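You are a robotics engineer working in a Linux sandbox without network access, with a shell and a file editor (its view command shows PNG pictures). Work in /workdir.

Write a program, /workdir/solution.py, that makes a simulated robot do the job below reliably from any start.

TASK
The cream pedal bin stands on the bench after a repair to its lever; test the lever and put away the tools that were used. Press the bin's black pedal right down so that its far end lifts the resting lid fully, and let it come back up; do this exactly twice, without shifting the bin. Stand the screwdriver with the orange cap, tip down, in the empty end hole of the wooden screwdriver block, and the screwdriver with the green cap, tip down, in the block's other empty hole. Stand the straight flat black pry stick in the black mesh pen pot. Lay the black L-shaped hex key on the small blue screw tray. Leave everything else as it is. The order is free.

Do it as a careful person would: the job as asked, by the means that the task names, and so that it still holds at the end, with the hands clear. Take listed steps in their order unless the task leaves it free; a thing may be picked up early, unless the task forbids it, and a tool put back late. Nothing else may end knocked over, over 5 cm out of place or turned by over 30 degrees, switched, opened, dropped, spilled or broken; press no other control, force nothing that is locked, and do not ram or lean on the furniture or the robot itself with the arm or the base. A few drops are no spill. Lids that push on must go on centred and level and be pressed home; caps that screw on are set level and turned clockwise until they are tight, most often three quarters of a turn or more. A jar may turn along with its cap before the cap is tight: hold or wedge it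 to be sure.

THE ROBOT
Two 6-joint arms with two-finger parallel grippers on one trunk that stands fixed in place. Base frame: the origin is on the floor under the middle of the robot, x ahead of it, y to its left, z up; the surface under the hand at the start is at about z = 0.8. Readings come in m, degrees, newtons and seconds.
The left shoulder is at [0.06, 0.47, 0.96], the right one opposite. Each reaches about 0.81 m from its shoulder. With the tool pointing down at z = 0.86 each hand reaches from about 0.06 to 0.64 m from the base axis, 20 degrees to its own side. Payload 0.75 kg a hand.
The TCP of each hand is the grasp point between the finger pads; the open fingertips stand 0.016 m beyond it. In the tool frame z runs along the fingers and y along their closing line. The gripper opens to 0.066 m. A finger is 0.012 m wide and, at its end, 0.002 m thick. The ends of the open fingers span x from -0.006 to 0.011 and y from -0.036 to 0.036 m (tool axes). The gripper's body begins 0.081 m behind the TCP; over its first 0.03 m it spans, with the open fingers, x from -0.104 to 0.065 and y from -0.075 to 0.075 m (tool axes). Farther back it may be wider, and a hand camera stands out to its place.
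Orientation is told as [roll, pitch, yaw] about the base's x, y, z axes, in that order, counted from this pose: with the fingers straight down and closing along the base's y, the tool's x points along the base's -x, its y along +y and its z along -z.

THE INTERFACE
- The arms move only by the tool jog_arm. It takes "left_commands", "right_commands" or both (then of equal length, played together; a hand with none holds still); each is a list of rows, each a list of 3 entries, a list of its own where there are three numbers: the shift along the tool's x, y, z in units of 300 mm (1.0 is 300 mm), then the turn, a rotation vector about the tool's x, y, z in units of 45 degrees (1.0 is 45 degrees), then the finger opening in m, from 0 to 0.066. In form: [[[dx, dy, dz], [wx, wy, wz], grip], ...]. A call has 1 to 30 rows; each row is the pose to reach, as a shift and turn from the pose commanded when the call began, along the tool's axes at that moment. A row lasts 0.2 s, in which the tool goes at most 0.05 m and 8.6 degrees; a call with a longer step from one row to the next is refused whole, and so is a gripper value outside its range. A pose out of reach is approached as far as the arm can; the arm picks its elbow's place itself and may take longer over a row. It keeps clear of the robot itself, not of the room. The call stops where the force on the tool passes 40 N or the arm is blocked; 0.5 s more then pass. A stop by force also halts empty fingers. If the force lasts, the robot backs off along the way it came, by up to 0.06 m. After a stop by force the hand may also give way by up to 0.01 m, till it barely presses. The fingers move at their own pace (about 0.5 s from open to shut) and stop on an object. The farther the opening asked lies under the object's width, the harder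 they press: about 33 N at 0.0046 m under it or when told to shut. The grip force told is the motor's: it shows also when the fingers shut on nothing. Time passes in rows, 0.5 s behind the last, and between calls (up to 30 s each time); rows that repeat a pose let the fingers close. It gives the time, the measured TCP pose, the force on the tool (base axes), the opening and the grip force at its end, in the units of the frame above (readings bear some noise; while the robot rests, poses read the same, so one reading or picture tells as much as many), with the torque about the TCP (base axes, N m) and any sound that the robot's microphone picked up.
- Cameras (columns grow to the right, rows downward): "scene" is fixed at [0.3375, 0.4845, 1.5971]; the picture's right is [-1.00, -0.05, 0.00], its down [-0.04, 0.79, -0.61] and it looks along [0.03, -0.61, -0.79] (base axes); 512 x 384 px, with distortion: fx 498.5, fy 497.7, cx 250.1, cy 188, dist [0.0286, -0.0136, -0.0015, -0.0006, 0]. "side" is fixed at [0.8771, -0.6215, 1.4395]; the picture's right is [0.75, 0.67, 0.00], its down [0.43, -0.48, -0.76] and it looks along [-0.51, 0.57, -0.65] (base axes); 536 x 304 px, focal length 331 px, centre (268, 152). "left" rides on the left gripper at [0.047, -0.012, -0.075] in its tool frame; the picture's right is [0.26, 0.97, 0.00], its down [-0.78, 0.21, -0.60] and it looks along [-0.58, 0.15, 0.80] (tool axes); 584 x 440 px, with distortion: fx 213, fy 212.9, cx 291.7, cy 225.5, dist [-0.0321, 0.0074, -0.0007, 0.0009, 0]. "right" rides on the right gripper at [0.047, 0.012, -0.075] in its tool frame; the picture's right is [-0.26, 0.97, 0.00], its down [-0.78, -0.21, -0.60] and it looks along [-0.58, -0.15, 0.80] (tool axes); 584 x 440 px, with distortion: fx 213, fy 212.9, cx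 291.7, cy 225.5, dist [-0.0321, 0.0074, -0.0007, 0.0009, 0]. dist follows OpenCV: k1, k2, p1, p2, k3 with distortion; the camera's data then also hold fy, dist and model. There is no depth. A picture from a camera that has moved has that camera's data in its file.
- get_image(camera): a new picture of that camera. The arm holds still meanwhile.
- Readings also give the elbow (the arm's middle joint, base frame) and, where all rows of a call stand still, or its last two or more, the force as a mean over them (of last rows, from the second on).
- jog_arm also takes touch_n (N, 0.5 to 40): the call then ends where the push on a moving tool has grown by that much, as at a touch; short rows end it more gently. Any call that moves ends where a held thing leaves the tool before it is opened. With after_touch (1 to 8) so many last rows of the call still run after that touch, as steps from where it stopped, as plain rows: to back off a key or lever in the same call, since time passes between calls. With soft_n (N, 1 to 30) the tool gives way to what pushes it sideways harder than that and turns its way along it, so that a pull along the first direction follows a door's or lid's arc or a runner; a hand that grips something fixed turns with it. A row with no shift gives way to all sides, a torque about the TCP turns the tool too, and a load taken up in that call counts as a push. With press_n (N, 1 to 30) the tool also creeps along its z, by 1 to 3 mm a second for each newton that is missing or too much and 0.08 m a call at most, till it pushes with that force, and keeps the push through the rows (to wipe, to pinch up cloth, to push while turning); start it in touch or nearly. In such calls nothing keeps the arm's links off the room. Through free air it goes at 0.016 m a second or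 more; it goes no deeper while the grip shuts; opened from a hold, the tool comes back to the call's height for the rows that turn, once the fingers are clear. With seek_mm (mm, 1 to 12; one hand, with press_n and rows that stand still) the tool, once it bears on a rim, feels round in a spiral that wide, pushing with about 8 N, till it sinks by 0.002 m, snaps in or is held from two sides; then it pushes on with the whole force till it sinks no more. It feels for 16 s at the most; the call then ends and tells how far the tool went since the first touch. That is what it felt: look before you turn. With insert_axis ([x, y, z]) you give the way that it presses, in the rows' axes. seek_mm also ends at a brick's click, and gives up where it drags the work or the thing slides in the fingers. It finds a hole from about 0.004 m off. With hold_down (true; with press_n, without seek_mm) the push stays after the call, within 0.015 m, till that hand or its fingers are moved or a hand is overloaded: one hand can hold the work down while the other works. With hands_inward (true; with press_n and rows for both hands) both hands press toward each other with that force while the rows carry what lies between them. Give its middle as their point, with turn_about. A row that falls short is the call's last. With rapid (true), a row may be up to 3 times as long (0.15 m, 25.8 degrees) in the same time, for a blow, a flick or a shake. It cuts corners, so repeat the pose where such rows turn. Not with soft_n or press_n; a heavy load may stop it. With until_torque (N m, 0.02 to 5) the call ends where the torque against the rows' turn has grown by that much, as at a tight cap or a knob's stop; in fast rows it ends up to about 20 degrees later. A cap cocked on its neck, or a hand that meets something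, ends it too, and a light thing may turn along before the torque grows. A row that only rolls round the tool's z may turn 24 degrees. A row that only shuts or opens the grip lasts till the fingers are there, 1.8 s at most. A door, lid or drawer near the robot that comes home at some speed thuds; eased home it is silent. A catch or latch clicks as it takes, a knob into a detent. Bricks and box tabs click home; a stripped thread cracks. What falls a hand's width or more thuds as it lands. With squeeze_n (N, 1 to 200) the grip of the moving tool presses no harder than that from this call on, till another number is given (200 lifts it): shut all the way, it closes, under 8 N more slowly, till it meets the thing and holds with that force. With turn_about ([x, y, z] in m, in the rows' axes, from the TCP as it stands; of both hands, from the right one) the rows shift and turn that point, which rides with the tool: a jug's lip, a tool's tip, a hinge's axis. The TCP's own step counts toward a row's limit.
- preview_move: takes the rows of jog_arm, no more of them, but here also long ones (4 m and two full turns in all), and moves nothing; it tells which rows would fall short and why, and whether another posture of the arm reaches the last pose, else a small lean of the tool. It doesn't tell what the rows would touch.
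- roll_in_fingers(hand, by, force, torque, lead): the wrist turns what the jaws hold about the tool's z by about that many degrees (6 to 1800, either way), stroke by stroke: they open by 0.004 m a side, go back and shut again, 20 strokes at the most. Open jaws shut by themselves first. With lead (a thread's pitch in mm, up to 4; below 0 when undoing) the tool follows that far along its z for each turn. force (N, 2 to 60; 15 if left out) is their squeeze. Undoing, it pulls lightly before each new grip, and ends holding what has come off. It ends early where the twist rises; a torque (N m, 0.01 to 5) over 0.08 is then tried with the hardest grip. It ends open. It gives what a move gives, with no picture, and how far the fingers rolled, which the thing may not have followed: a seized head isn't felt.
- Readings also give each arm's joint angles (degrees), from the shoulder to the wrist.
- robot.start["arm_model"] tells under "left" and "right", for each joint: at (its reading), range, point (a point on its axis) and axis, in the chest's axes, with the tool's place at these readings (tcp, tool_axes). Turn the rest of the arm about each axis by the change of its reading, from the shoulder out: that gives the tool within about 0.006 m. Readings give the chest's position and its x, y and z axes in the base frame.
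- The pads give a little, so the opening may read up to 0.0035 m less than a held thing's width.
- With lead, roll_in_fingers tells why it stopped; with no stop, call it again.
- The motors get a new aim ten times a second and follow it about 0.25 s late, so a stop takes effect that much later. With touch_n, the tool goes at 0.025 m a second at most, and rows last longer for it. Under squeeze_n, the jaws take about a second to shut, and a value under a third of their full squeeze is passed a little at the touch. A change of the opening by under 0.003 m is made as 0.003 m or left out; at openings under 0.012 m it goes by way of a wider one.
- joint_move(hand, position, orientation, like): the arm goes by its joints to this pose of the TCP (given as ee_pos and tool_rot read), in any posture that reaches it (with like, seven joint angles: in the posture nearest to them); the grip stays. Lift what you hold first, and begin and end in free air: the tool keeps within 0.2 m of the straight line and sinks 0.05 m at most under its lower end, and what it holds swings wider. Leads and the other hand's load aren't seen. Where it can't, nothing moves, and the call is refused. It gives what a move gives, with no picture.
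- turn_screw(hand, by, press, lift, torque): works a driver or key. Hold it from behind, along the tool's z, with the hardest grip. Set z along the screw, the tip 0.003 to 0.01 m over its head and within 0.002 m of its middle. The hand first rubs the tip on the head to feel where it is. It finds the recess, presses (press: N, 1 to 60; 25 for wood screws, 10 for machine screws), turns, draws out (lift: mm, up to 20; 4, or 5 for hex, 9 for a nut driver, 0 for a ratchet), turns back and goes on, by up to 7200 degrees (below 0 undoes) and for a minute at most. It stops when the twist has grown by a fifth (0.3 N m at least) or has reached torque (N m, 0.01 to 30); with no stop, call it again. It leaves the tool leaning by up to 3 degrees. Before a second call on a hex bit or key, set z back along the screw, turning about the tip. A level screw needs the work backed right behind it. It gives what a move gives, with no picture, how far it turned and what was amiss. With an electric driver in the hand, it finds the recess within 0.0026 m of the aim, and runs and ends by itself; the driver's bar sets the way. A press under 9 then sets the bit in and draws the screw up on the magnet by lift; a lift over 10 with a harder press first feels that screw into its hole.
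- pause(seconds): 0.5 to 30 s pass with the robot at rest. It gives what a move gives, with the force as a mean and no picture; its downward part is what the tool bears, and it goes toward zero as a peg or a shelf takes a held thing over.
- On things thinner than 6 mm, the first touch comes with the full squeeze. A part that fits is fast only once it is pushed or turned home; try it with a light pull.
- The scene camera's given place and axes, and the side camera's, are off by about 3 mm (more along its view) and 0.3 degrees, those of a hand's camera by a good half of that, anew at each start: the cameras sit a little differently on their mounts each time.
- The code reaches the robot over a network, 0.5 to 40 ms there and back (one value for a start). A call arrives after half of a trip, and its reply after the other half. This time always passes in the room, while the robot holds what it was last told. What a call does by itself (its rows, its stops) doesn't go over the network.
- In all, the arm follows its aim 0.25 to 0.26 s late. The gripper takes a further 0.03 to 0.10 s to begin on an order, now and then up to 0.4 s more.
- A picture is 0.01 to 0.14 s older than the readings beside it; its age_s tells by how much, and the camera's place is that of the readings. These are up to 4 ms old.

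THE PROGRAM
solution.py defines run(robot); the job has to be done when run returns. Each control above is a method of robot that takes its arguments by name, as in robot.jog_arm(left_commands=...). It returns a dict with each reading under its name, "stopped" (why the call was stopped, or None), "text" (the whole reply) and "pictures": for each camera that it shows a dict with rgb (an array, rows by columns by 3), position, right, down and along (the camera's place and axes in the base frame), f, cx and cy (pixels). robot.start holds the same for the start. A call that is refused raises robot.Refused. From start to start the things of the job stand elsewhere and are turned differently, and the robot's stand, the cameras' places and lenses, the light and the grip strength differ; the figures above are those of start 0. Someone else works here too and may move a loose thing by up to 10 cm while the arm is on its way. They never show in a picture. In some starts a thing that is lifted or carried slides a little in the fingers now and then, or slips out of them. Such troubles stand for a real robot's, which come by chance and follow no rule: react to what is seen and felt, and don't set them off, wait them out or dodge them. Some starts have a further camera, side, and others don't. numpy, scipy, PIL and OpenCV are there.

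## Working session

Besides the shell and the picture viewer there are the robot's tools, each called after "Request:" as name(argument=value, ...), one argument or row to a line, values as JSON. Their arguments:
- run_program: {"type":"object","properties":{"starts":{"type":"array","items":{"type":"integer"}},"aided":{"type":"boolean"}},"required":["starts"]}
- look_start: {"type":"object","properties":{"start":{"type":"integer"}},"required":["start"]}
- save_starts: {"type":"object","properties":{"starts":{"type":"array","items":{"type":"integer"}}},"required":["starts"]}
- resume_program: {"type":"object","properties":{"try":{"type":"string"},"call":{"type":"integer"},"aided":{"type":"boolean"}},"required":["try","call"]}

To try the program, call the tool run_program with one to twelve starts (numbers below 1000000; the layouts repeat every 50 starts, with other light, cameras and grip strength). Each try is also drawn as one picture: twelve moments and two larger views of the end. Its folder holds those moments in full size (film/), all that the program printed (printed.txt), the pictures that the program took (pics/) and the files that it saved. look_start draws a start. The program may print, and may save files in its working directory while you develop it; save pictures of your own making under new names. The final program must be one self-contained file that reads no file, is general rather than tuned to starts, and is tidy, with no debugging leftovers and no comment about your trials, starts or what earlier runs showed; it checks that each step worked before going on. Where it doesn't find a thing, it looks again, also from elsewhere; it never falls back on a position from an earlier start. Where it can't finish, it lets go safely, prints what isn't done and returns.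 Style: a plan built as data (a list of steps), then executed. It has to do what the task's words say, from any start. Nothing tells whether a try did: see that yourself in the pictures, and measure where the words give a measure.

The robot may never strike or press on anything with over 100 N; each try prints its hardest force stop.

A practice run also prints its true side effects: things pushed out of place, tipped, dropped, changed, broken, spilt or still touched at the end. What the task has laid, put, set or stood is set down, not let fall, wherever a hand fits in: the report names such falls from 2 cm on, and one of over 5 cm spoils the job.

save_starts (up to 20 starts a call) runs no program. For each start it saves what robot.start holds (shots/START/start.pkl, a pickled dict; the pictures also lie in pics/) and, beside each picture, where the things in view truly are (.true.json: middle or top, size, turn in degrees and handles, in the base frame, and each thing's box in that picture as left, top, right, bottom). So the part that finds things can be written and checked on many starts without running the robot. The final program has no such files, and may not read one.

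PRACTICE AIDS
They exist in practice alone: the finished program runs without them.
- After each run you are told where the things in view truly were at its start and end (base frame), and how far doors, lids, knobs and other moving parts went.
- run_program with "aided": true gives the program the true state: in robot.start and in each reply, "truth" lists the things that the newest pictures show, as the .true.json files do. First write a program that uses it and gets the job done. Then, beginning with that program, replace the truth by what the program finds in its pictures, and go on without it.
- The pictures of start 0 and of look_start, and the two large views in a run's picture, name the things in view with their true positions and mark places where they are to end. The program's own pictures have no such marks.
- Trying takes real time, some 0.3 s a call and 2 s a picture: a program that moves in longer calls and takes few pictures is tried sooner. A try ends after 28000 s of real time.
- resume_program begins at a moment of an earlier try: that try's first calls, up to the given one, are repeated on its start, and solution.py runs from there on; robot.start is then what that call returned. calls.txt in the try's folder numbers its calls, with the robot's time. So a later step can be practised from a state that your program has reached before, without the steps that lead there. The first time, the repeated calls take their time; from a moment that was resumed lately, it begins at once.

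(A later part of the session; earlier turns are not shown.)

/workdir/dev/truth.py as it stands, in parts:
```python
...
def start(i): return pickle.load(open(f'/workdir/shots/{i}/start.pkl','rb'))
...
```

Request:
run_program(
  starts=[401,407,413,419,424,430,436,442,445,448],
)

```text
start 401: the program ran to its end; ended at 475 s after 341 calls; force stops 0; side effects: none; picture: runs/027_start401/film.png
truly, at the start (base frame, m): star driver middle [0.403, 0.02, 0.807], turned -90.0 degrees; orange driver's hole top [0.61, -0.046, 0.805], turned -90.0 degrees; five point driver middle [0.423, -0.1, 0.807], turned -90.0 degrees; green driver's hole top [0.61, -0.082, 0.805], turned -90.0 degrees; nylon pry stick middle [0.325, 0.123, 0.802], turned -122.0 degrees; pen pot middle [0.455, 0.106, 0.849], turned 155.0 degrees; hex key middle [0.511, -0.15, 0.802], turned 8.0 degrees; screw tray middle [0.396, -0.309, 0.804], turned -18.0 degrees; pedal middle [0.569, 0.129, 0.839], turned to -0.0 degrees (shut 0.0, open 6.0); battery link middle [0.436, -0.296, 0.804], turned -10.0 degrees; flat driver middle [0.611, -0.154, 0.872], turned -90.0 degrees; cross driver middle [0.611, -0.118, 0.872], turned -90.0 degrees; driver block middle [0.61, -0.1, 0.821], turned -90.0 degrees
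truly, at the end (base frame, m): star driver middle [0.606, -0.048, 0.872], turned 99.0 degrees; orange driver's hole top [0.608, -0.047, 0.805], turned -89.0 degrees; five point driver middle [0.607, -0.082, 0.872], turned 86.0 degrees; green driver's hole top [0.608, -0.083, 0.805], turned -89.0 degrees; nylon pry stick middle [0.452, 0.099, 0.863], turned -103.0 degrees; pen pot middle [0.455, 0.106, 0.849], turned 155.0 degrees; hex key middle [0.393, -0.319, 0.805], turned -37.0 degrees; screw tray middle [0.394, -0.309, 0.804], turned -18.0 degrees; pedal middle [0.57, 0.128, 0.839], turned to -0.0 degrees (shut 0.0, open 6.0); battery link middle [0.434, -0.297, 0.804], turned -10.0 degrees
truly, parts that move: pedal turns from 0 (shut) to 6 (open) degrees: -0 at the start, -0 to 6.5 on the way, -0 at the end; pedal bin lid turns from 0 (shut) to 94 (open) degrees: -0 at the start, -0 to 28.7 on the way, -0 at the end; glue drying box lid turns from 0 (shut) to 100 (open) degrees: -0 at the start, -0 to -0 on the way, -0 at the end; laptop lid turns from 0 (shut) to 125 (open) degrees: -0 at the start, -0 to -0 on the way, -0 at the end

start 407: the program ran to its end; ended at 615 s after 449 calls; force stops 0; side effects: none; picture: runs/027_start407/film.png
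truly, at the start (base frame, m): star driver middle [0.303, -0.03, 0.807], turned -90.0 degrees; orange driver's hole top [0.51, -0.096, 0.805], turned -90.0 degrees; five point driver middle [0.323, -0.15, 0.807], turned -90.0 degrees; green driver's hole top [0.51, -0.132, 0.805], turned -90.0 degrees; nylon pry stick middle [0.276, 0.092, 0.802], turned -170.0 degrees; pen pot middle [0.328, 0.304, 0.849], turned 123.0 degrees; hex key middle [0.244, -0.229, 0.802], turned 75.0 degrees; screw tray middle [0.415, -0.445, 0.804], turned 99.0 degrees; pedal middle [0.469, 0.079, 0.839], turned to -0.0 degrees (shut 0.0, open 6.0); flat driver middle [0.511, -0.204, 0.872], turned -90.0 degrees; cross driver middle [0.511, -0.168, 0.872], turned -90.0 degrees; driver block middle [0.51, -0.15, 0.821], turned -90.0 degrees; battery link middle [0.386, -0.415, 0.804], turned 107.0 degrees; pedal bin lid middle [0.609, 0.13, 1.163], turned to -0.0 degrees (shut 0.0, open 94.0); pedal bin middle [0.61, 0.13, 0.972], turned -70.0 degrees; laptop middle [0.613, -0.45, 0.813], turned -90.0 degrees
truly, at the end (base frame, m): star driver middle [0.491, -0.096, 0.872], turned 107.0 degrees; orange driver's hole top [0.495, -0.097, 0.805], turned -84.0 degrees; five point driver middle [0.495, -0.131, 0.872], turned 79.0 degrees; nylon pry stick middle [0.335, 0.306, 0.862], turned -141.0 degrees; pen pot middle [0.328, 0.304, 0.849], turned 123.0 degrees; hex key middle [0.428, -0.447, 0.805], turned -61.0 degrees; screw tray middle [0.415, -0.446, 0.804], turned 99.0 degrees; pedal middle [0.469, 0.078, 0.839], turned to -0.0 degrees (shut 0.0, open 6.0); battery link middle [0.386, -0.416, 0.804], turned 107.0 degrees; fault note middle [0.4, 0.4, 0.8], turned -90.0 degrees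; index card middle [0.54, 0.415, 0.801], turned 0.0 degrees; flat driver middle [0.509, -0.204, 0.872], turned -84.0 degrees; laptop middle [0.613, -0.45, 0.813], turned -90.0 degrees; cross driver middle [0.502, -0.167, 0.872], turned -84.0 degrees
truly, parts that move: pedal turns from 0 (shut) to 6 (open) degrees: -0 at the start, -0 to 6.5 on the way, -0 at the end; pedal bin lid turns from 0 (shut) to 94 (open) degrees: -0 at the start, -0 to 31.1 on the way, -0 at the end; laptop lid turns from 0 (shut) to 125 (open) degrees: -0 at the start, -0 to -0 on the way, -0 at the end; glue drying box lid turns from 0 (shut) to 100 (open) degrees: -0 at the start, -0 to -0 on the way, -0 at the end
Trouble while trying to lay the hex key on the screw tray: the right arm stopped in row 6 (right hand): the held thing left the tool; the commanded pose is now the measured one.

start 413: the program ran to its end; ended at 475 s after 359 calls; force stops 1, the hardest at 40 N; side effects: none; picture: runs/027_start413/film.png
truly, at the start (base frame, m): star driver middle [0.352, -0.03, 0.807], turned -90.0 degrees; orange driver's hole top [0.56, -0.096, 0.805], turned -90.0 degrees; five point driver middle [0.372, -0.15, 0.807], turned -90.0 degrees; green driver's hole top [0.56, -0.132, 0.805], turned -90.0 degrees; nylon pry stick middle [0.308, 0.028, 0.802], turned 30.0 degrees; pen pot middle [0.305, 0.226, 0.849], turned 100.0 degrees; hex key middle [0.366, -0.204, 0.802], turned -12.0 degrees; screw tray middle [0.451, -0.462, 0.804], turned -103.0 degrees; pedal middle [0.519, 0.079, 0.839], turned to -0.0 degrees (shut 0.0, open 6.0); flat driver middle [0.561, -0.204, 0.872], turned -90.0 degrees; cross driver middle [0.561, -0.168, 0.872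], turned -90.0 degrees; battery link middle [0.466, -0.501, 0.804], turned -95.0 degrees; driver block middle [0.56, -0.15, 0.821], turned -90.0 degrees; pedal bin lid middle [0.659, 0.13, 1.163], turned to -0.0 degrees (shut 0.0, open 94.0); laptop middle [0.663, -0.45, 0.813], turned -90.0 degrees; laptop lid middle [0.661, -0.45, 0.802], turned to -0.0 degrees (shut 0.0, open 125.0)
truly, at the end (base frame, m): star driver middle [0.555, -0.099, 0.872], turned 93.0 degrees; orange driver's hole top [0.559, -0.1, 0.805], turned -89.0 degrees; five point driver middle [0.559, -0.137, 0.872], turned 77.0 degrees; green driver's hole top [0.559, -0.136, 0.805], turned -89.0 degrees; nylon pry stick middle [0.291, 0.203, 0.873], turned -141.0 degrees; pen pot middle [0.305, 0.226, 0.849], turned 100.0 degrees; hex key middle [0.411, -0.447, 0.805], turned 57.0 degrees; screw tray middle [0.447, -0.46, 0.804], turned -103.0 degrees; pedal middle [0.52, 0.078, 0.839], turned to -0.0 degrees (shut 0.0, open 6.0); battery link middle [0.464, -0.5, 0.804], turned -95.0 degrees
truly, parts that move: pedal turns from 0 (shut) to 6 (open) degrees: -0 at the start, -0 to 6.5 on the way, -0 at the end; pedal bin lid turns from 0 (shut) to 94 (open) degrees: -0 at the start, -0 to 7.4 on the way, -0 at the end; laptop lid turns from 0 (shut) to 125 (open) degrees: -0 at the start, -0 to -0 on the way, -0 at the end

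start 419: the program ran to its end; ended at 457 s after 338 calls; force stops 0; side effects: none; picture: runs/027_start419/film.png
truly, at the start (base frame, m): star driver middle [0.403, 0.02, 0.807], turned -90.0 degrees; orange driver's hole top [0.61, -0.046, 0.805], turned -90.0 degrees; five point driver middle [0.423, -0.1, 0.807], turned -90.0 degrees; green driver's hole top [0.61, -0.082, 0.805], turned -90.0 degrees; nylon pry stick middle [0.371, -0.041, 0.802], turned -18.0 degrees; pen pot middle [0.352, 0.172, 0.849], turned -106.0 degrees; hex key middle [0.442, -0.16, 0.802], turned 158.0 degrees; screw tray middle [0.481, -0.367, 0.804], turned 163.0 degrees; pedal middle [0.569, 0.129, 0.839], turned to -0.0 degrees (shut 0.0, open 6.0); flat driver middle [0.611, -0.154, 0.872], turned -90.0 degrees; battery link middle [0.442, -0.38, 0.804], turned 171.0 degrees; cross driver middle [0.611, -0.118, 0.872], turned -90.0 degrees; driver block middle [0.61, -0.1, 0.821], turned -90.0 degrees
truly, at the end (base frame, m): star driver middle [0.609, -0.043, 0.872], turned 98.0 degrees; orange driver's hole top [0.612, -0.043, 0.805], turned -90.0 degrees; five point driver middle [0.61, -0.081, 0.872], turned 97.0 degrees; green driver's hole top [0.612, -0.079, 0.805], turned -90.0 degrees; nylon pry stick middle [0.358, 0.169, 0.862], turned 171.0 degrees; pen pot middle [0.352, 0.172, 0.849], turned -106.0 degrees; hex key middle [0.481, -0.355, 0.805], turned 144.0 degrees; screw tray middle [0.479, -0.369, 0.804], turned 163.0 degrees; pedal middle [0.57, 0.127, 0.839], turned to -0.0 degrees (shut 0.0, open 6.0); battery link middle [0.438, -0.383, 0.804], turned 171.0 degrees; fault note middle [0.5, 0.45, 0.8], turned -90.0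 degrees
truly, parts that move: pedal turns from 0 (shut) to 6 (open) degrees: -0 at the start, -0 to 6.5 on the way, -0 at the end; pedal bin lid turns from 0 (shut) to 94 (open) degrees: -0 at the start, -0 to 6.9 on the way, -0 at the end; laptop lid turns from 0 (shut) to 125 (open) degrees: -0 at the start, -0 to -0 on the way, -0 at the end

start 424: the program ran to its end; ended at 455 s after 353 calls; force stops 0; side effects: none; picture: runs/027_start424/film.png
truly, at the start (base frame, m): star driver middle [0.353, 0.02, 0.807], turned -90.0 degrees; orange driver's hole top [0.56, -0.046, 0.805], turned -90.0 degrees; five point driver middle [0.373, -0.1, 0.807], turned -90.0 degrees; green driver's hole top [0.56, -0.082, 0.805], turned -90.0 degrees; nylon pry stick middle [0.345, 0.141, 0.802], turned 7.0 degrees; pen pot middle [0.366, 0.237, 0.849], turned -106.0 degrees; hex key middle [0.432, -0.211, 0.802], turned 19.0 degrees; screw tray middle [0.448, -0.397, 0.804], turned 168.0 degrees; pedal middle [0.519, 0.129, 0.839], turned to -0.0 degrees (shut 0.0, open 6.0); flat driver middle [0.561, -0.154, 0.872], turned -90.0 degrees; cross driver middle [0.561, -0.118, 0.872], turned -90.0 degrees; driver block middle [0.56, -0.1, 0.821], turned -90.0 degrees; battery link middle [0.41, -0.413, 0.804], turned 176.0 degrees; pedal bin lid middle [0.659, 0.18, 1.163], turned to -0.0 degrees (shut 0.0, open 94.0); pedal bin middle [0.66, 0.18, 0.972], turned -70.0 degrees
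truly, at the end (base frame, m): star driver middle [0.561, -0.045, 0.872], turned 81.0 degrees; orange driver's hole top [0.56, -0.046, 0.805], turned -90.0 degrees; five point driver middle [0.558, -0.084, 0.872], turned 87.0 degrees; green driver's hole top [0.56, -0.082, 0.805], turned -90.0 degrees; nylon pry stick middle [0.37, 0.242, 0.862], turned -140.0 degrees; pen pot middle [0.366, 0.237, 0.849], turned -106.0 degrees; hex key middle [0.448, -0.385, 0.805], turned 148.0 degrees; screw tray middle [0.448, -0.397, 0.804], turned 168.0 degrees; pedal middle [0.519, 0.128, 0.839], turned to -0.0 degrees (shut 0.0, open 6.0); battery link middle [0.41, -0.413, 0.804], turned 176.0 degrees; fault note middle [0.45, 0.45, 0.8], turned -90.0 degrees; index card middle [0.59, 0.465, 0.801], turned 0.0 degrees
truly, parts that move: pedal turns from 0 (shut) to 6 (open) degrees: -0 at the start, -0 to 6.5 on the way, -0 at the end; pedal bin lid turns from 0 (shut) to 94 (open) degrees: -0 at the start, -0 to 2.8 on the way, -0 at the end; laptop lid turns from 0 (shut) to 125 (open) degrees: -0 at the start, -0 to -0 on the way, -0 at the end

start 430: the program ran to its end; ended at 541 s after 415 calls; force stops 0; side effects: none; picture: runs/027_start430/film.png
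truly, at the start (base frame, m): star driver middle [0.353, 0.02, 0.807], turned -90.0 degrees; orange driver's hole top [0.56, -0.046, 0.805], turned -90.0 degrees; five point driver middle [0.372, -0.1, 0.807], turned -90.0 degrees; green driver's hole top [0.56, -0.082, 0.805], turned -90.0 degrees; nylon pry stick middle [0.299, -0.028, 0.802], turned 166.0 degrees; pen pot middle [0.321, 0.349, 0.849], turned -93.0 degrees; hex key middle [0.446, -0.254, 0.802], turned -1.0 degrees; screw tray middle [0.36, -0.405, 0.804], turned -1.0 degrees; pedal middle [0.519, 0.129, 0.839], turned to -0.0 degrees (shut 0.0, open 6.0); flat driver middle [0.561, -0.154, 0.872], turned -90.0 degrees; cross driver middle [0.561, -0.118, 0.872], turned -90.0 degrees; battery link middle [0.394, -0.382, 0.804], turned 7.0 degrees; driver block middle [0.56, -0.1, 0.821], turned -90.0 degrees; pedal bin lid middle [0.659, 0.18, 1.163], turned to -0.0 degrees (shut 0.0, open 94.0); pedal bin middle [0.66, 0.18, 0.972], turned -70.0 degrees
truly, at the end (base frame, m): star driver middle [0.559, -0.047, 0.872], turned 81.0 degrees; orange driver's hole top [0.56, -0.046, 0.805], turned -89.0 degrees; five point driver middle [0.56, -0.08, 0.872], turned 89.0 degrees; green driver's hole top [0.561, -0.082, 0.805], turned -89.0 degrees; nylon pry stick middle [0.32, 0.341, 0.863], turned -95.0 degrees; pen pot middle [0.321, 0.349, 0.849], turned -93.0 degrees; hex key middle [0.364, -0.418, 0.805], turned -21.0 degrees; screw tray middle [0.358, -0.408, 0.804], turned -1.0 degrees; pedal middle [0.519, 0.128, 0.839], turned to -0.0 degrees (shut 0.0, open 6.0); battery link middle [0.393, -0.384, 0.804], turned 7.0 degrees; fault note middle [0.45, 0.45, 0.8], turned -90.0 degrees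; index card middle [0.59, 0.465, 0.801], turned 0.0 degrees
truly, parts that move: pedal turns from 0 (shut) to 6 (open) degrees: -0 at the start, -0 to 6.5 on the way, -0 at the end; pedal bin lid turns from 0 (shut) to 94 (open) degrees: -0 at the start, -0 to 4.1 on the way, -0 at the end; laptop lid turns from 0 (shut) to 125 (open) degrees: -0 at the start, -0 to -0 on the way, -0 at the end
Trouble while trying to lay the hex key on the screw tray: the right arm stopped in row 4 (right hand): the held thing left the tool; the commanded pose is now the measured one.

start 436: the program ran to its end; ended at 563 s after 408 calls; force stops 0; side effects: none; picture: runs/027_start436/film.png
truly, at the start (base frame, m): star driver middle [0.353, 0.12, 0.807], turned -90.0 degrees; orange driver's hole top [0.56, 0.054, 0.805], turned -90.0 degrees; five point driver middle [0.373, 0.0, 0.807], turned -90.0 degrees; green driver's hole top [0.56, 0.018, 0.805], turned -90.0 degrees; nylon pry stick middle [0.28, 0.139, 0.802], turned -90.0 degrees; pen pot middle [0.389, 0.227, 0.849], turned 104.0 degrees; hex key middle [0.283, -0.176, 0.802], turned -31.0 degrees; screw tray middle [0.439, -0.258, 0.804], turned 38.0 degrees; pedal middle [0.519, 0.229, 0.839], turned to -0.0 degrees (shut 0.0, open 6.0); flat driver middle [0.561, -0.054, 0.872], turned -90.0 degrees; cross driver middle [0.561, -0.018, 0.872], turned -90.0 degrees; battery link middle [0.451, -0.218, 0.804], turned 46.0 degrees; pedal bin lid middle [0.659, 0.28, 1.163], turned to -0.0 degrees (shut 0.0, open 94.0); driver block middle [0.56, 0.0, 0.821], turned -90.0 degrees; pedal bin middle [0.66, 0.28, 0.972], turned -70.0 degrees
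truly, at the end (base frame, m): star driver middle [0.557, 0.059, 0.872], turned 75.0 degrees; orange driver's hole top [0.561, 0.057, 0.805], turned -87.0 degrees; five point driver middle [0.567, 0.018, 0.872], turned 84.0 degrees; green driver's hole top [0.563, 0.021, 0.805], turned -87.0 degrees; nylon pry stick middle [0.407, 0.243, 0.871], turned 43.0 degrees; pen pot middle [0.389, 0.227, 0.849], turned 104.0 degrees; hex key middle [0.451, -0.264, 0.805], turned 18.0 degrees; screw tray middle [0.44, -0.26, 0.804], turned 38.0 degrees; pedal middle [0.519, 0.228, 0.839], turned to -0.0 degrees (shut 0.0, open 6.0); fault note middle [0.45, 0.55, 0.8], turned -90.0 degrees
truly, parts that move: pedal turns from 0 (shut) to 6 (open) degrees: -0 at the start, -0 to 6.5 on the way, -0 at the end; pedal bin lid turns from 0 (shut) to 94 (open) degrees: -0 at the start, -0 to 16.6 on the way, -0 at the end; laptop lid turns from 0 (shut) to 125 (open) degrees: -0 at the start, -0 to -0 on the way, -0 at the end

start 442: the program ran to its end; ended at 443 s after 340 calls; force stops 0; side effects: none; picture: runs/027_start442/film.png
truly, at the start (base frame, m): star driver middle [0.402, -0.03, 0.807], turned -90.0 degrees; orange driver's hole top [0.61, -0.096, 0.805], turned -90.0 degrees; five point driver middle [0.422, -0.15, 0.807], turned -90.0 degrees; green driver's hole top [0.61, -0.132, 0.805], turned -90.0 degrees; nylon pry stick middle [0.417, 0.026, 0.802], turned -152.0 degrees; pen pot middle [0.334, 0.154, 0.849], turned -93.0 degrees; hex key middle [0.331, -0.297, 0.802], turned -77.0 degrees; screw tray middle [0.455, -0.393, 0.804], turned -122.0 degrees; pedal middle [0.569, 0.079, 0.839], turned to -0.0 degrees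 (shut 0.0, open 6.0); flat driver middle [0.611, -0.204, 0.872], turned -90.0 degrees; cross driver middle [0.611, -0.168, 0.872], turned -90.0 degrees; pedal bin lid middle [0.709, 0.129, 1.163], turned to -0.0 degrees (shut 0.0, open 94.0); battery link middle [0.457, -0.435, 0.804], turned -114.0 degrees
truly, at the end (base frame, m): star driver middle [0.607, -0.097, 0.872], turned 94.0 degrees; orange driver's hole top [0.609, -0.097, 0.805], turned -89.0 degrees; five point driver middle [0.611, -0.135, 0.872], turned 85.0 degrees; green driver's hole top [0.609, -0.133, 0.805], turned -89.0 degrees; nylon pry stick middle [0.334, 0.178, 0.871], turned 85.0 degrees; pen pot middle [0.334, 0.154, 0.849], turned -93.0 degrees; hex key middle [0.445, -0.39, 0.805], turned -142.0 degrees; screw tray middle [0.456, -0.394, 0.804], turned -122.0 degrees; pedal middle [0.569, 0.078, 0.839], turned to -0.0 degrees (shut 0.0, open 6.0); battery link middle [0.458, -0.435, 0.804], turned -114.0 degrees
truly, parts that move: pedal turns from 0 (shut) to 6 (open) degrees: -0 at the start, -0 to 6.5 on the way, -0 at the end; pedal bin lid turns from 0 (shut) to 94 (open) degrees: -0 at the start, -0 to 8.2 on the way, -0 at the end; laptop lid turns from 0 (shut) to 125 (open) degrees: -0 at the start, -0 to -0 on the way, -0 at the end

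start 445: the program ran to its end; ended at 450 s after 354 calls; force stops 0; side effects: none; picture: runs/027_start445/film.png
truly, at the start (base frame, m): star driver middle [0.353, 0.12, 0.807], turned -90.0 degrees; orange driver's hole top [0.56, 0.054, 0.805], turned -90.0 degrees; five point driver middle [0.373, 0.0, 0.807], turned -90.0 degrees; green driver's hole top [0.56, 0.018, 0.805], turned -90.0 degrees; nylon pry stick middle [0.321, 0.046, 0.802], turned -172.0 degrees; pen pot middle [0.311, 0.35, 0.849], turned -21.0 degrees; hex key middle [0.405, -0.065, 0.802], turned -19.0 degrees; screw tray middle [0.405, -0.294, 0.804], turned -44.0 degrees; pedal middle [0.519, 0.229, 0.839], turned to -0.0 degrees (shut 0.0, open 6.0); flat driver middle [0.561, -0.054, 0.872], turned -90.0 degrees; cross driver middle [0.561, -0.018, 0.872], turned -90.0 degrees; pedal bin lid middle [0.659, 0.28, 1.163], turned to -0.0 degrees (shut 0.0, open 94.0); driver block middle [0.56, 0.0, 0.821], turned -90.0 degrees; battery link middle [0.446, -0.301, 0.804], turned -36.0 degrees; pedal bin middle [0.66, 0.28, 0.972], turned -70.0 degrees
truly, at the end (base frame, m): star driver middle [0.566, 0.061, 0.872], turned 77.0 degrees; orange driver's hole top [0.57, 0.06, 0.805], turned -90.0 degrees; five point driver middle [0.574, 0.021, 0.872], turned 73.0 degrees; nylon pry stick middle [0.318, 0.353, 0.862], turned -131.0 degrees; pen pot middle [0.311, 0.35, 0.849], turned -21.0 degrees; hex key middle [0.376, -0.317, 0.805], turned 116.0 degrees; screw tray middle [0.405, -0.294, 0.804], turned -44.0 degrees; pedal middle [0.519, 0.228, 0.839], turned to -0.0 degrees (shut 0.0, open 6.0); fault note middle [0.45, 0.55, 0.8], turned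 -90.0 degrees; battery link middle [0.447, -0.3, 0.804], turned -36.0 degrees; pedal bin lid middle [0.659, 0.28, 1.163], turned to -0.0 degrees (shut 0.0, open 94.0)
truly, parts that move: pedal turns from 0 (shut) to 6 (open) degrees: -0 at the start, -0 to 6.5 on the way, -0 at the end; pedal bin lid turns from 0 (shut) to 94 (open) degrees: -0 at the start, -0 to 5.8 on the way, -0 at the end; laptop lid turns from 0 (shut) to 125 (open) degrees: -0 at the start, -0 to -0 on the way, -0 at the end

start 448: the program ran to its end; ended at 450 s after 354 calls; force stops 0; side effects: none; picture: runs/027_start448/film.png
truly, at the start (base frame, m): star driver middle [0.353, 0.07, 0.807], turned -90.0 degrees; orange driver's hole top [0.56, 0.004, 0.805], turned -90.0 degrees; five point driver middle [0.372, -0.05, 0.807], turned -90.0 degrees; green driver's hole top [0.56, -0.032, 0.805], turned -90.0 degrees; nylon pry stick middle [0.4, 0.174, 0.802], turned 107.0 degrees; pen pot middle [0.306, 0.381, 0.849], turned 147.0 degrees; hex key middle [0.37, -0.097, 0.802], turned -176.0 degrees; screw tray middle [0.374, -0.35, 0.804], turned 48.0 degrees; pedal middle [0.519, 0.179, 0.839], turned to -0.0 degrees (shut 0.0, open 6.0); cross driver middle [0.561, -0.068, 0.872], turned -90.0 degrees; flat driver middle [0.561, -0.104, 0.872], turned -90.0 degrees; pedal bin lid middle [0.659, 0.23, 1.163], turned to -0.0 degrees (shut 0.0, open 94.0); battery link middle [0.379, -0.309, 0.804], turned 56.0 degrees; driver block middle [0.56, -0.05, 0.821], turned -90.0 degrees; pedal bin middle [0.66, 0.23, 0.972], turned -70.0 degrees
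truly, at the end (base frame, m): star driver middle [0.567, 0.01, 0.872], turned 82.0 degrees; orange driver's hole top [0.564, 0.009, 0.805], turned -91.0 degrees; five point driver middle [0.562, -0.03, 0.872], turned 93.0 degrees; green driver's hole top [0.563, -0.027, 0.805], turned -91.0 degrees; nylon pry stick middle [0.306, 0.373, 0.863], turned -101.0 degrees; pen pot middle [0.306, 0.381, 0.849], turned 147.0 degrees; hex key middle [0.386, -0.356, 0.805], turned 27.0 degrees; screw tray middle [0.376, -0.353, 0.804], turned 48.0 degrees; pedal middle [0.519, 0.178, 0.839], turned to -0.0 degrees (shut 0.0, open 6.0); battery link middle [0.381, -0.311, 0.804], turned 56.0 degrees; fault note middle [0.45, 0.5, 0.8], turned -90.0 degrees
truly, parts that move: pedal turns from 0 (shut) to 6 (open) degrees: -0 at the start, -0 to 6.5 on the way, -0 at the end; pedal bin lid turns from 0 (shut) to 94 (open) degrees: -0 at the start, -0 to 21.4 on the way, -0 at the end; laptop lid turns from 0 (shut) to 125 (open) degrees: -0 at the start, -0 to -0 on the way, -0 at the end
```

View /workdir/runs/027_start424/film.png

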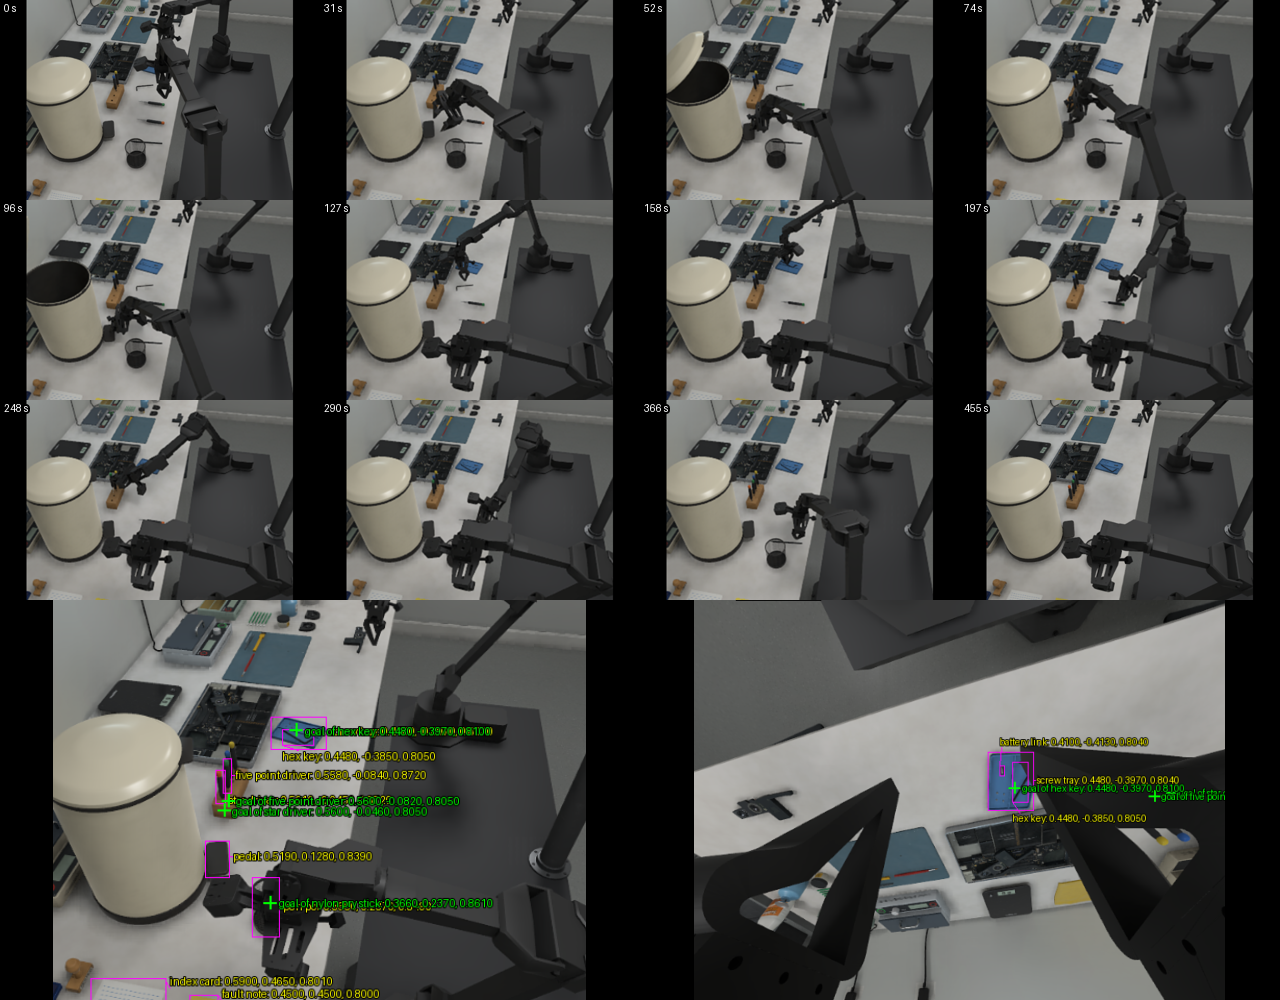

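View /workdir/runs/027_start407/film.png

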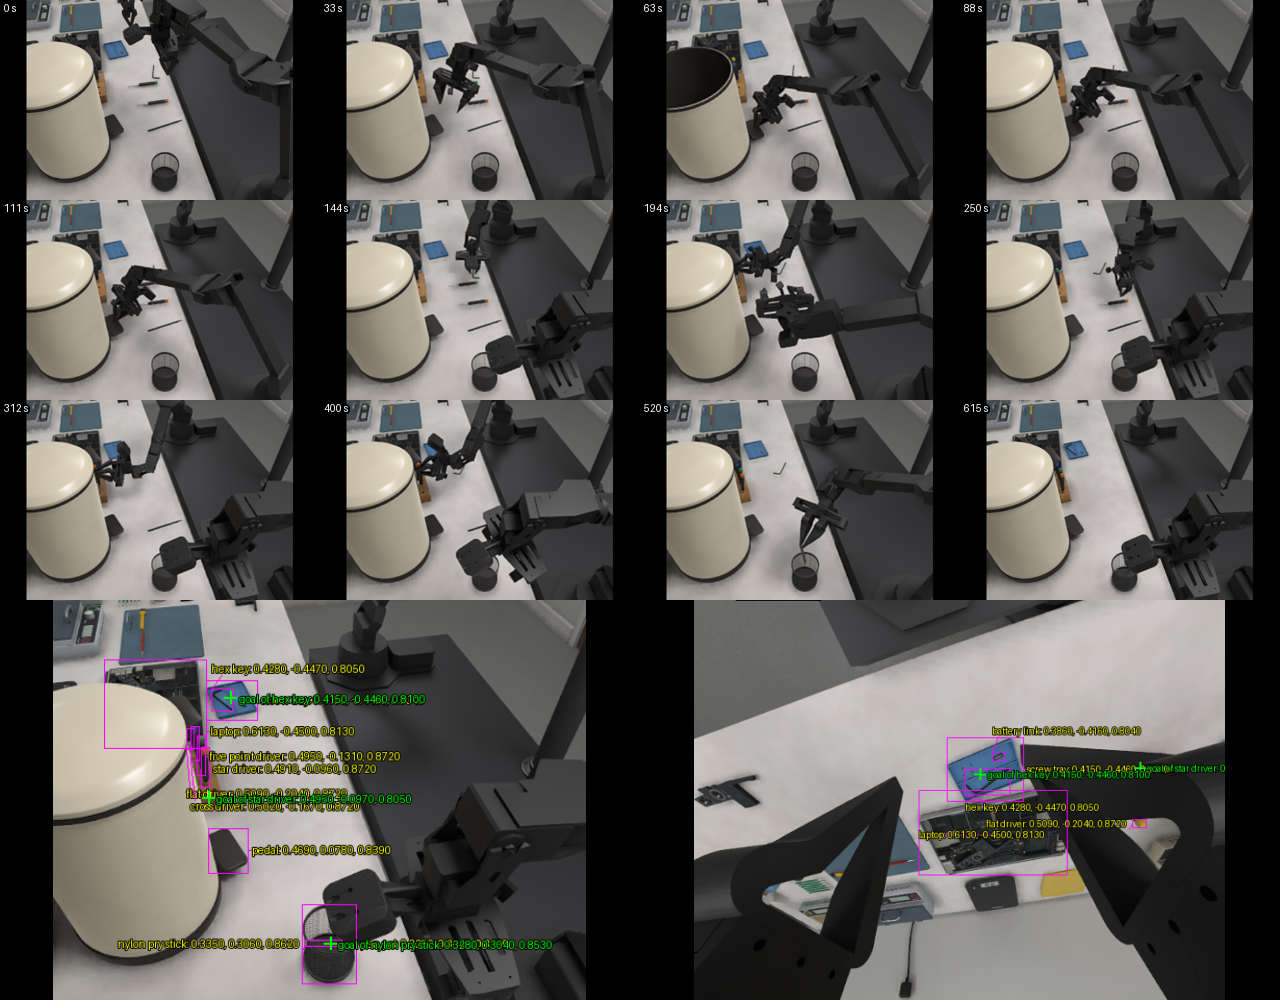

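```bash
cd /workdir; ls runs/027_start424 runs/027_start424/film; sed -n 1,110p runs/027_start424/calls.txt | cut -c1-200; cat dev/bottom.py
```

```text
runs/027_start424:
calls.txt
film
film.png
pics
printed.txt
solution.py

runs/027_start424/film:
00_0s.png
01_31s.png
02_52s.png
03_74s.png
04_96s.png
05_127s.png
06_158s.png
07_197s.png
08_248s.png
09_290s.png
10_366s.png
11_455s.png
1 7.5 s jog_arm
2 9.0 s jog_arm
3 9.1 s get_image
4 11.5 s jog_arm
5 11.5 s get_image
6 14.5 s jog_arm
7 14.5 s get_image
8 16.6 s jog_arm
9 20.4 s jog_arm
10 20.4 s get_image
11 22.6 s jog_arm
12 22.6 s get_image
13 25.1 s jog_arm
14 25.2 s get_image
15 30.5 s jog_arm
16 33.0 s jog_arm
17 33.1 s get_image
18 35.1 s jog_arm
19 36.1 s jog_arm
20 37.8 s jog_arm
21 39.0 s jog_arm
22 40.7 s jog_arm
23 40.7 s get_image
24 41.6 s jog_arm
25 42.3 s jog_arm
26 43.0 s jog_arm
27 43.8 s jog_arm
28 44.5 s jog_arm
29 45.2 s jog_arm
30 46.0 s jog_arm
31 46.7 s jog_arm
32 47.4 s jog_arm
33 48.1 s jog_arm
34 48.9 s jog_arm
35 49.6 s jog_arm
36 50.3 s jog_arm
37 51.1 s jog_arm
38 51.8 s jog_arm
39 52.5 s jog_arm
40 53.3 s jog_arm
41 54.0 s jog_arm
42 54.7 s jog_arm
43 55.5 s jog_arm
44 56.2 s jog_arm
45 60.7 s jog_arm
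46 65.3 s jog_arm
47 67.4 s jog_arm
48 69.3 s jog_arm
49 69.3 s get_image
50 71.9 s jog_arm
51 74.2 s jog_arm
52 74.2 s get_image
53 76.3 s jog_arm
54 77.2 s jog_arm
55 79.1 s jog_arm
56 80.2 s jog_arm
57 81.9 s jog_arm
58 82.0 s get_image
59 82.8 s jog_arm
60 83.5 s jog_arm
61 84.3 s jog_arm
62 85.0 s jog_arm
63 85.8 s jog_arm
64 86.5 s jog_arm
65 87.2 s jog_arm
66 87.9 s jog_arm
67 88.7 s jog_arm
68 89.4 s jog_arm
69 90.1 s jog_arm
70 90.9 s jog_arm
71 91.6 s jog_arm
72 92.3 s jog_arm
73 93.1 s jog_arm
74 93.8 s jog_arm
75 94.5 s jog_arm
76 95.2 s jog_arm
77 96.0 s jog_arm
78 96.7 s jog_arm
79 97.5 s jog_arm
80 102.0 s jog_arm
81 106.5 s jog_arm
82 108.5 s jog_arm
83 110.4 s jog_arm
84 110.4 s get_image
85 112.9 s jog_arm
86 117.8 s jog_arm
87 120.1 s jog_arm
88 123.8 s jog_arm
89 123.8 s get_image
90 126.5 s jog_arm
91 126.5 s get_image
92 128.5 s jog_arm
93 128.5 s get_image
94 130.6 s jog_arm
95 131.8 s jog_arm
96 133.5 s jog_arm
97 134.2 s jog_arm
98 135.0 s jog_arm
99 135.7 s jog_arm
100 136.4 s jog_arm
101 137.2 s jog_arm
102 137.9 s jog_arm
103 138.6 s jog_arm
104 139.3 s jog_arm
105 140.1 s jog_arm
106 140.8 s jog_arm
107 142.5 s jog_arm
108 144.3 s jog_arm
109 144.3 s get_image
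110 149.0 s jog_arm
import sys,glob,cv2,numpy as np
rows=[]
for run in sys.argv[1:]:
    ims=[]
    for cam in ('scene','side'):
        fs=sorted(glob.glob(f'/workdir/runs/{run}/pics/*_{cam}.png'))[1:]
        for f in fs[1::2][:2]:
            im=cv2.resize(cv2.imread(f),(300,200)); cv2.putText(im,run[-3:]+' '+f.split('/')[-1][:-4],(3,14),0,0.45,(0,0,255),1); ims.append(im)
    ims+= [np.zeros((200,300,3),np.uint8)]*(4-len(ims)); rows.append(np.hstack(ims))
cv2.imwrite('s0.png',np.vstack(rows))
```

```bash
cd /workdir; cat > solution.py <<'E'
def run(robot):
    for name in robot.start["pictures"] or ("scene",):
        robot.get_image(camera=name)
E
```

```text
(no output)
```

Request:
resume_program(
  try="027_start424",
  call=44,
)

```text
start 424: the program ran to its end; ended at 56 s after 1 calls; force stops 0; side effects: bin pedal is still touched; picture: runs/028_start424/film.png
truly, at the start (base frame, m): star driver middle [0.353, 0.02, 0.807], turned -90.0 degrees; orange driver's hole top [0.56, -0.046, 0.805], turned -90.0 degrees; five point driver middle [0.373, -0.1, 0.807], turned -90.0 degrees; green driver's hole top [0.56, -0.082, 0.805], turned -90.0 degrees; nylon pry stick middle [0.345, 0.141, 0.802], turned 7.0 degrees; pen pot middle [0.366, 0.237, 0.849], turned -106.0 degrees; hex key middle [0.432, -0.211, 0.802], turned 19.0 degrees; screw tray middle [0.448, -0.397, 0.804], turned 168.0 degrees; pedal middle [0.519, 0.129, 0.839], turned to -0.0 degrees (shut 0.0, open 6.0); flat driver middle [0.561, -0.154, 0.872], turned -90.0 degrees; cross driver middle [0.561, -0.118, 0.872], turned -90.0 degrees; driver block middle [0.56, -0.1, 0.821], turned -90.0 degrees; battery link middle [0.41, -0.413, 0.804], turned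 176.0 degrees; pedal bin lid middle [0.659, 0.18, 1.163], turned to -0.0 degrees (shut 0.0, open 94.0); pedal bin middle [0.66, 0.18, 0.972], turned -70.0 degrees
truly, at the end (base frame, m): star driver middle [0.353, 0.02, 0.807], turned -90.0 degrees; orange driver's hole top [0.56, -0.046, 0.805], turned -90.0 degrees; five point driver middle [0.373, -0.1, 0.807], turned -90.0 degrees; green driver's hole top [0.56, -0.082, 0.805], turned -90.0 degrees; nylon pry stick middle [0.345, 0.141, 0.802], turned 7.0 degrees; pen pot middle [0.366, 0.237, 0.849], turned -106.0 degrees; hex key middle [0.432, -0.211, 0.802], turned 19.0 degrees; screw tray middle [0.448, -0.397, 0.804], turned 168.0 degrees; pedal middle [0.52, 0.129, 0.811], turned to 6.5 degrees (shut 0.0, open 6.0); pedal bin middle [0.66, 0.18, 0.972], turned -70.0 degrees; driver block middle [0.56, -0.1, 0.821], turned -90.0 degrees; cross driver middle [0.561, -0.118, 0.872], turned -90.0 degrees; flat driver middle [0.561, -0.154, 0.872], turned -90.0 degrees; fault note middle [0.45, 0.45, 0.8], turned -90.0 degrees; battery link middle [0.41, -0.413, 0.804], turned 176.0 degrees; index card middle [0.59, 0.465, 0.801], turned 0.0 degrees
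truly, parts that move: pedal turns from 0 (shut) to 6 (open) degrees: -0 at the start, -0 to 6.5 on the way, 6.5 at the end; pedal bin lid turns from 0 (shut) to 94 (open) degrees: -0 at the start, -0 to 2.2 on the way, 2.2 at the end; laptop lid turns from 0 (shut) to 125 (open) degrees: -0 at the start, -0 to -0 on the way, -0 at the end
```

Request:
resume_program(
  try="027_start424",
  call=79,
)

```text
start 424: the program ran to its end; ended at 97 s after 1 calls; force stops 0; side effects: bin pedal is still touched; picture: runs/029_start424/film.png
truly, at the start (base frame, m): star driver middle [0.353, 0.02, 0.807], turned -90.0 degrees; orange driver's hole top [0.56, -0.046, 0.805], turned -90.0 degrees; five point driver middle [0.373, -0.1, 0.807], turned -90.0 degrees; green driver's hole top [0.56, -0.082, 0.805], turned -90.0 degrees; nylon pry stick middle [0.345, 0.141, 0.802], turned 7.0 degrees; pen pot middle [0.366, 0.237, 0.849], turned -106.0 degrees; hex key middle [0.432, -0.211, 0.802], turned 19.0 degrees; screw tray middle [0.448, -0.397, 0.804], turned 168.0 degrees; pedal middle [0.519, 0.129, 0.839], turned to -0.0 degrees (shut 0.0, open 6.0); flat driver middle [0.561, -0.154, 0.872], turned -90.0 degrees; cross driver middle [0.561, -0.118, 0.872], turned -90.0 degrees; driver block middle [0.56, -0.1, 0.821], turned -90.0 degrees; battery link middle [0.41, -0.413, 0.804], turned 176.0 degrees; pedal bin lid middle [0.659, 0.18, 1.163], turned to -0.0 degrees (shut 0.0, open 94.0); pedal bin middle [0.66, 0.18, 0.972], turned -70.0 degrees
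truly, at the end (base frame, m): star driver middle [0.353, 0.02, 0.807], turned -90.0 degrees; orange driver's hole top [0.56, -0.046, 0.805], turned -90.0 degrees; five point driver middle [0.373, -0.1, 0.807], turned -90.0 degrees; green driver's hole top [0.56, -0.082, 0.805], turned -90.0 degrees; nylon pry stick middle [0.345, 0.141, 0.802], turned 7.0 degrees; pen pot middle [0.366, 0.237, 0.849], turned -106.0 degrees; hex key middle [0.432, -0.211, 0.802], turned 19.0 degrees; screw tray middle [0.448, -0.397, 0.804], turned 168.0 degrees; pedal middle [0.52, 0.129, 0.811], turned to 6.5 degrees (shut 0.0, open 6.0); pedal bin middle [0.66, 0.18, 0.972], turned -70.0 degrees; driver block middle [0.56, -0.1, 0.821], turned -90.0 degrees; cross driver middle [0.561, -0.118, 0.872], turned -90.0 degrees; flat driver middle [0.561, -0.154, 0.872], turned -90.0 degrees; fault note middle [0.45, 0.45, 0.8], turned -90.0 degrees; battery link middle [0.41, -0.413, 0.804], turned 176.0 degrees; index card middle [0.59, 0.465, 0.801], turned 0.0 degrees
truly, parts that move: pedal turns from 0 (shut) to 6 (open) degrees: -0 at the start, -0 to 6.5 on the way, 6.5 at the end; pedal bin lid turns from 0 (shut) to 94 (open) degrees: -0 at the start, -0 to 2.1 on the way, 2.1 at the end
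```

```bash
cd /workdir; cp dev/final.py solution.py; md5sum solution.py; ls runs | tail -4
```

```text
e436940c40398d7d6586ebc422f2c23a  solution.py
027_start445
027_start448
028_start424
029_start424
```

```bash
cd /workdir; ls runs/028_start424/* runs/029_start424/*; python - <<'E'
import cv2,glob,numpy as np
ims=[]
for r in ('028','029'):
    fs=sorted(glob.glob(f'/workdir/runs/{r}_start424/film/*.png'))
    ims.append(cv2.resize(cv2.imread(fs[-1]),(600,450)))
cv2.imwrite('/workdir/dev/s0.png',np.hstack(ims))
E
```

```text
runs/028_start424/calls.txt
runs/028_start424/film.png
runs/028_start424/printed.txt
runs/028_start424/solution.py
runs/029_start424/calls.txt
runs/029_start424/film.png
runs/029_start424/printed.txt
runs/029_start424/solution.py

runs/028_start424/film:
00_0s.png
01_7s.png
02_14s.png
03_20s.png
04_31s.png
05_36s.png
06_36s.png
07_42s.png
08_47s.png
09_52s.png
10_56s.png
11_56s.png

runs/028_start424/pics:
054_scene.json
054_scene.png

runs/029_start424/film:
00_55s.png
01_61s.png
02_67s.png
03_67s.png
04_74s.png
05_80s.png
06_86s.png
07_91s.png
08_96s.png
09_96s.png
10_97s.png
11_97s.png

runs/029_start424/pics:
098_scene.json
098_scene.png
```

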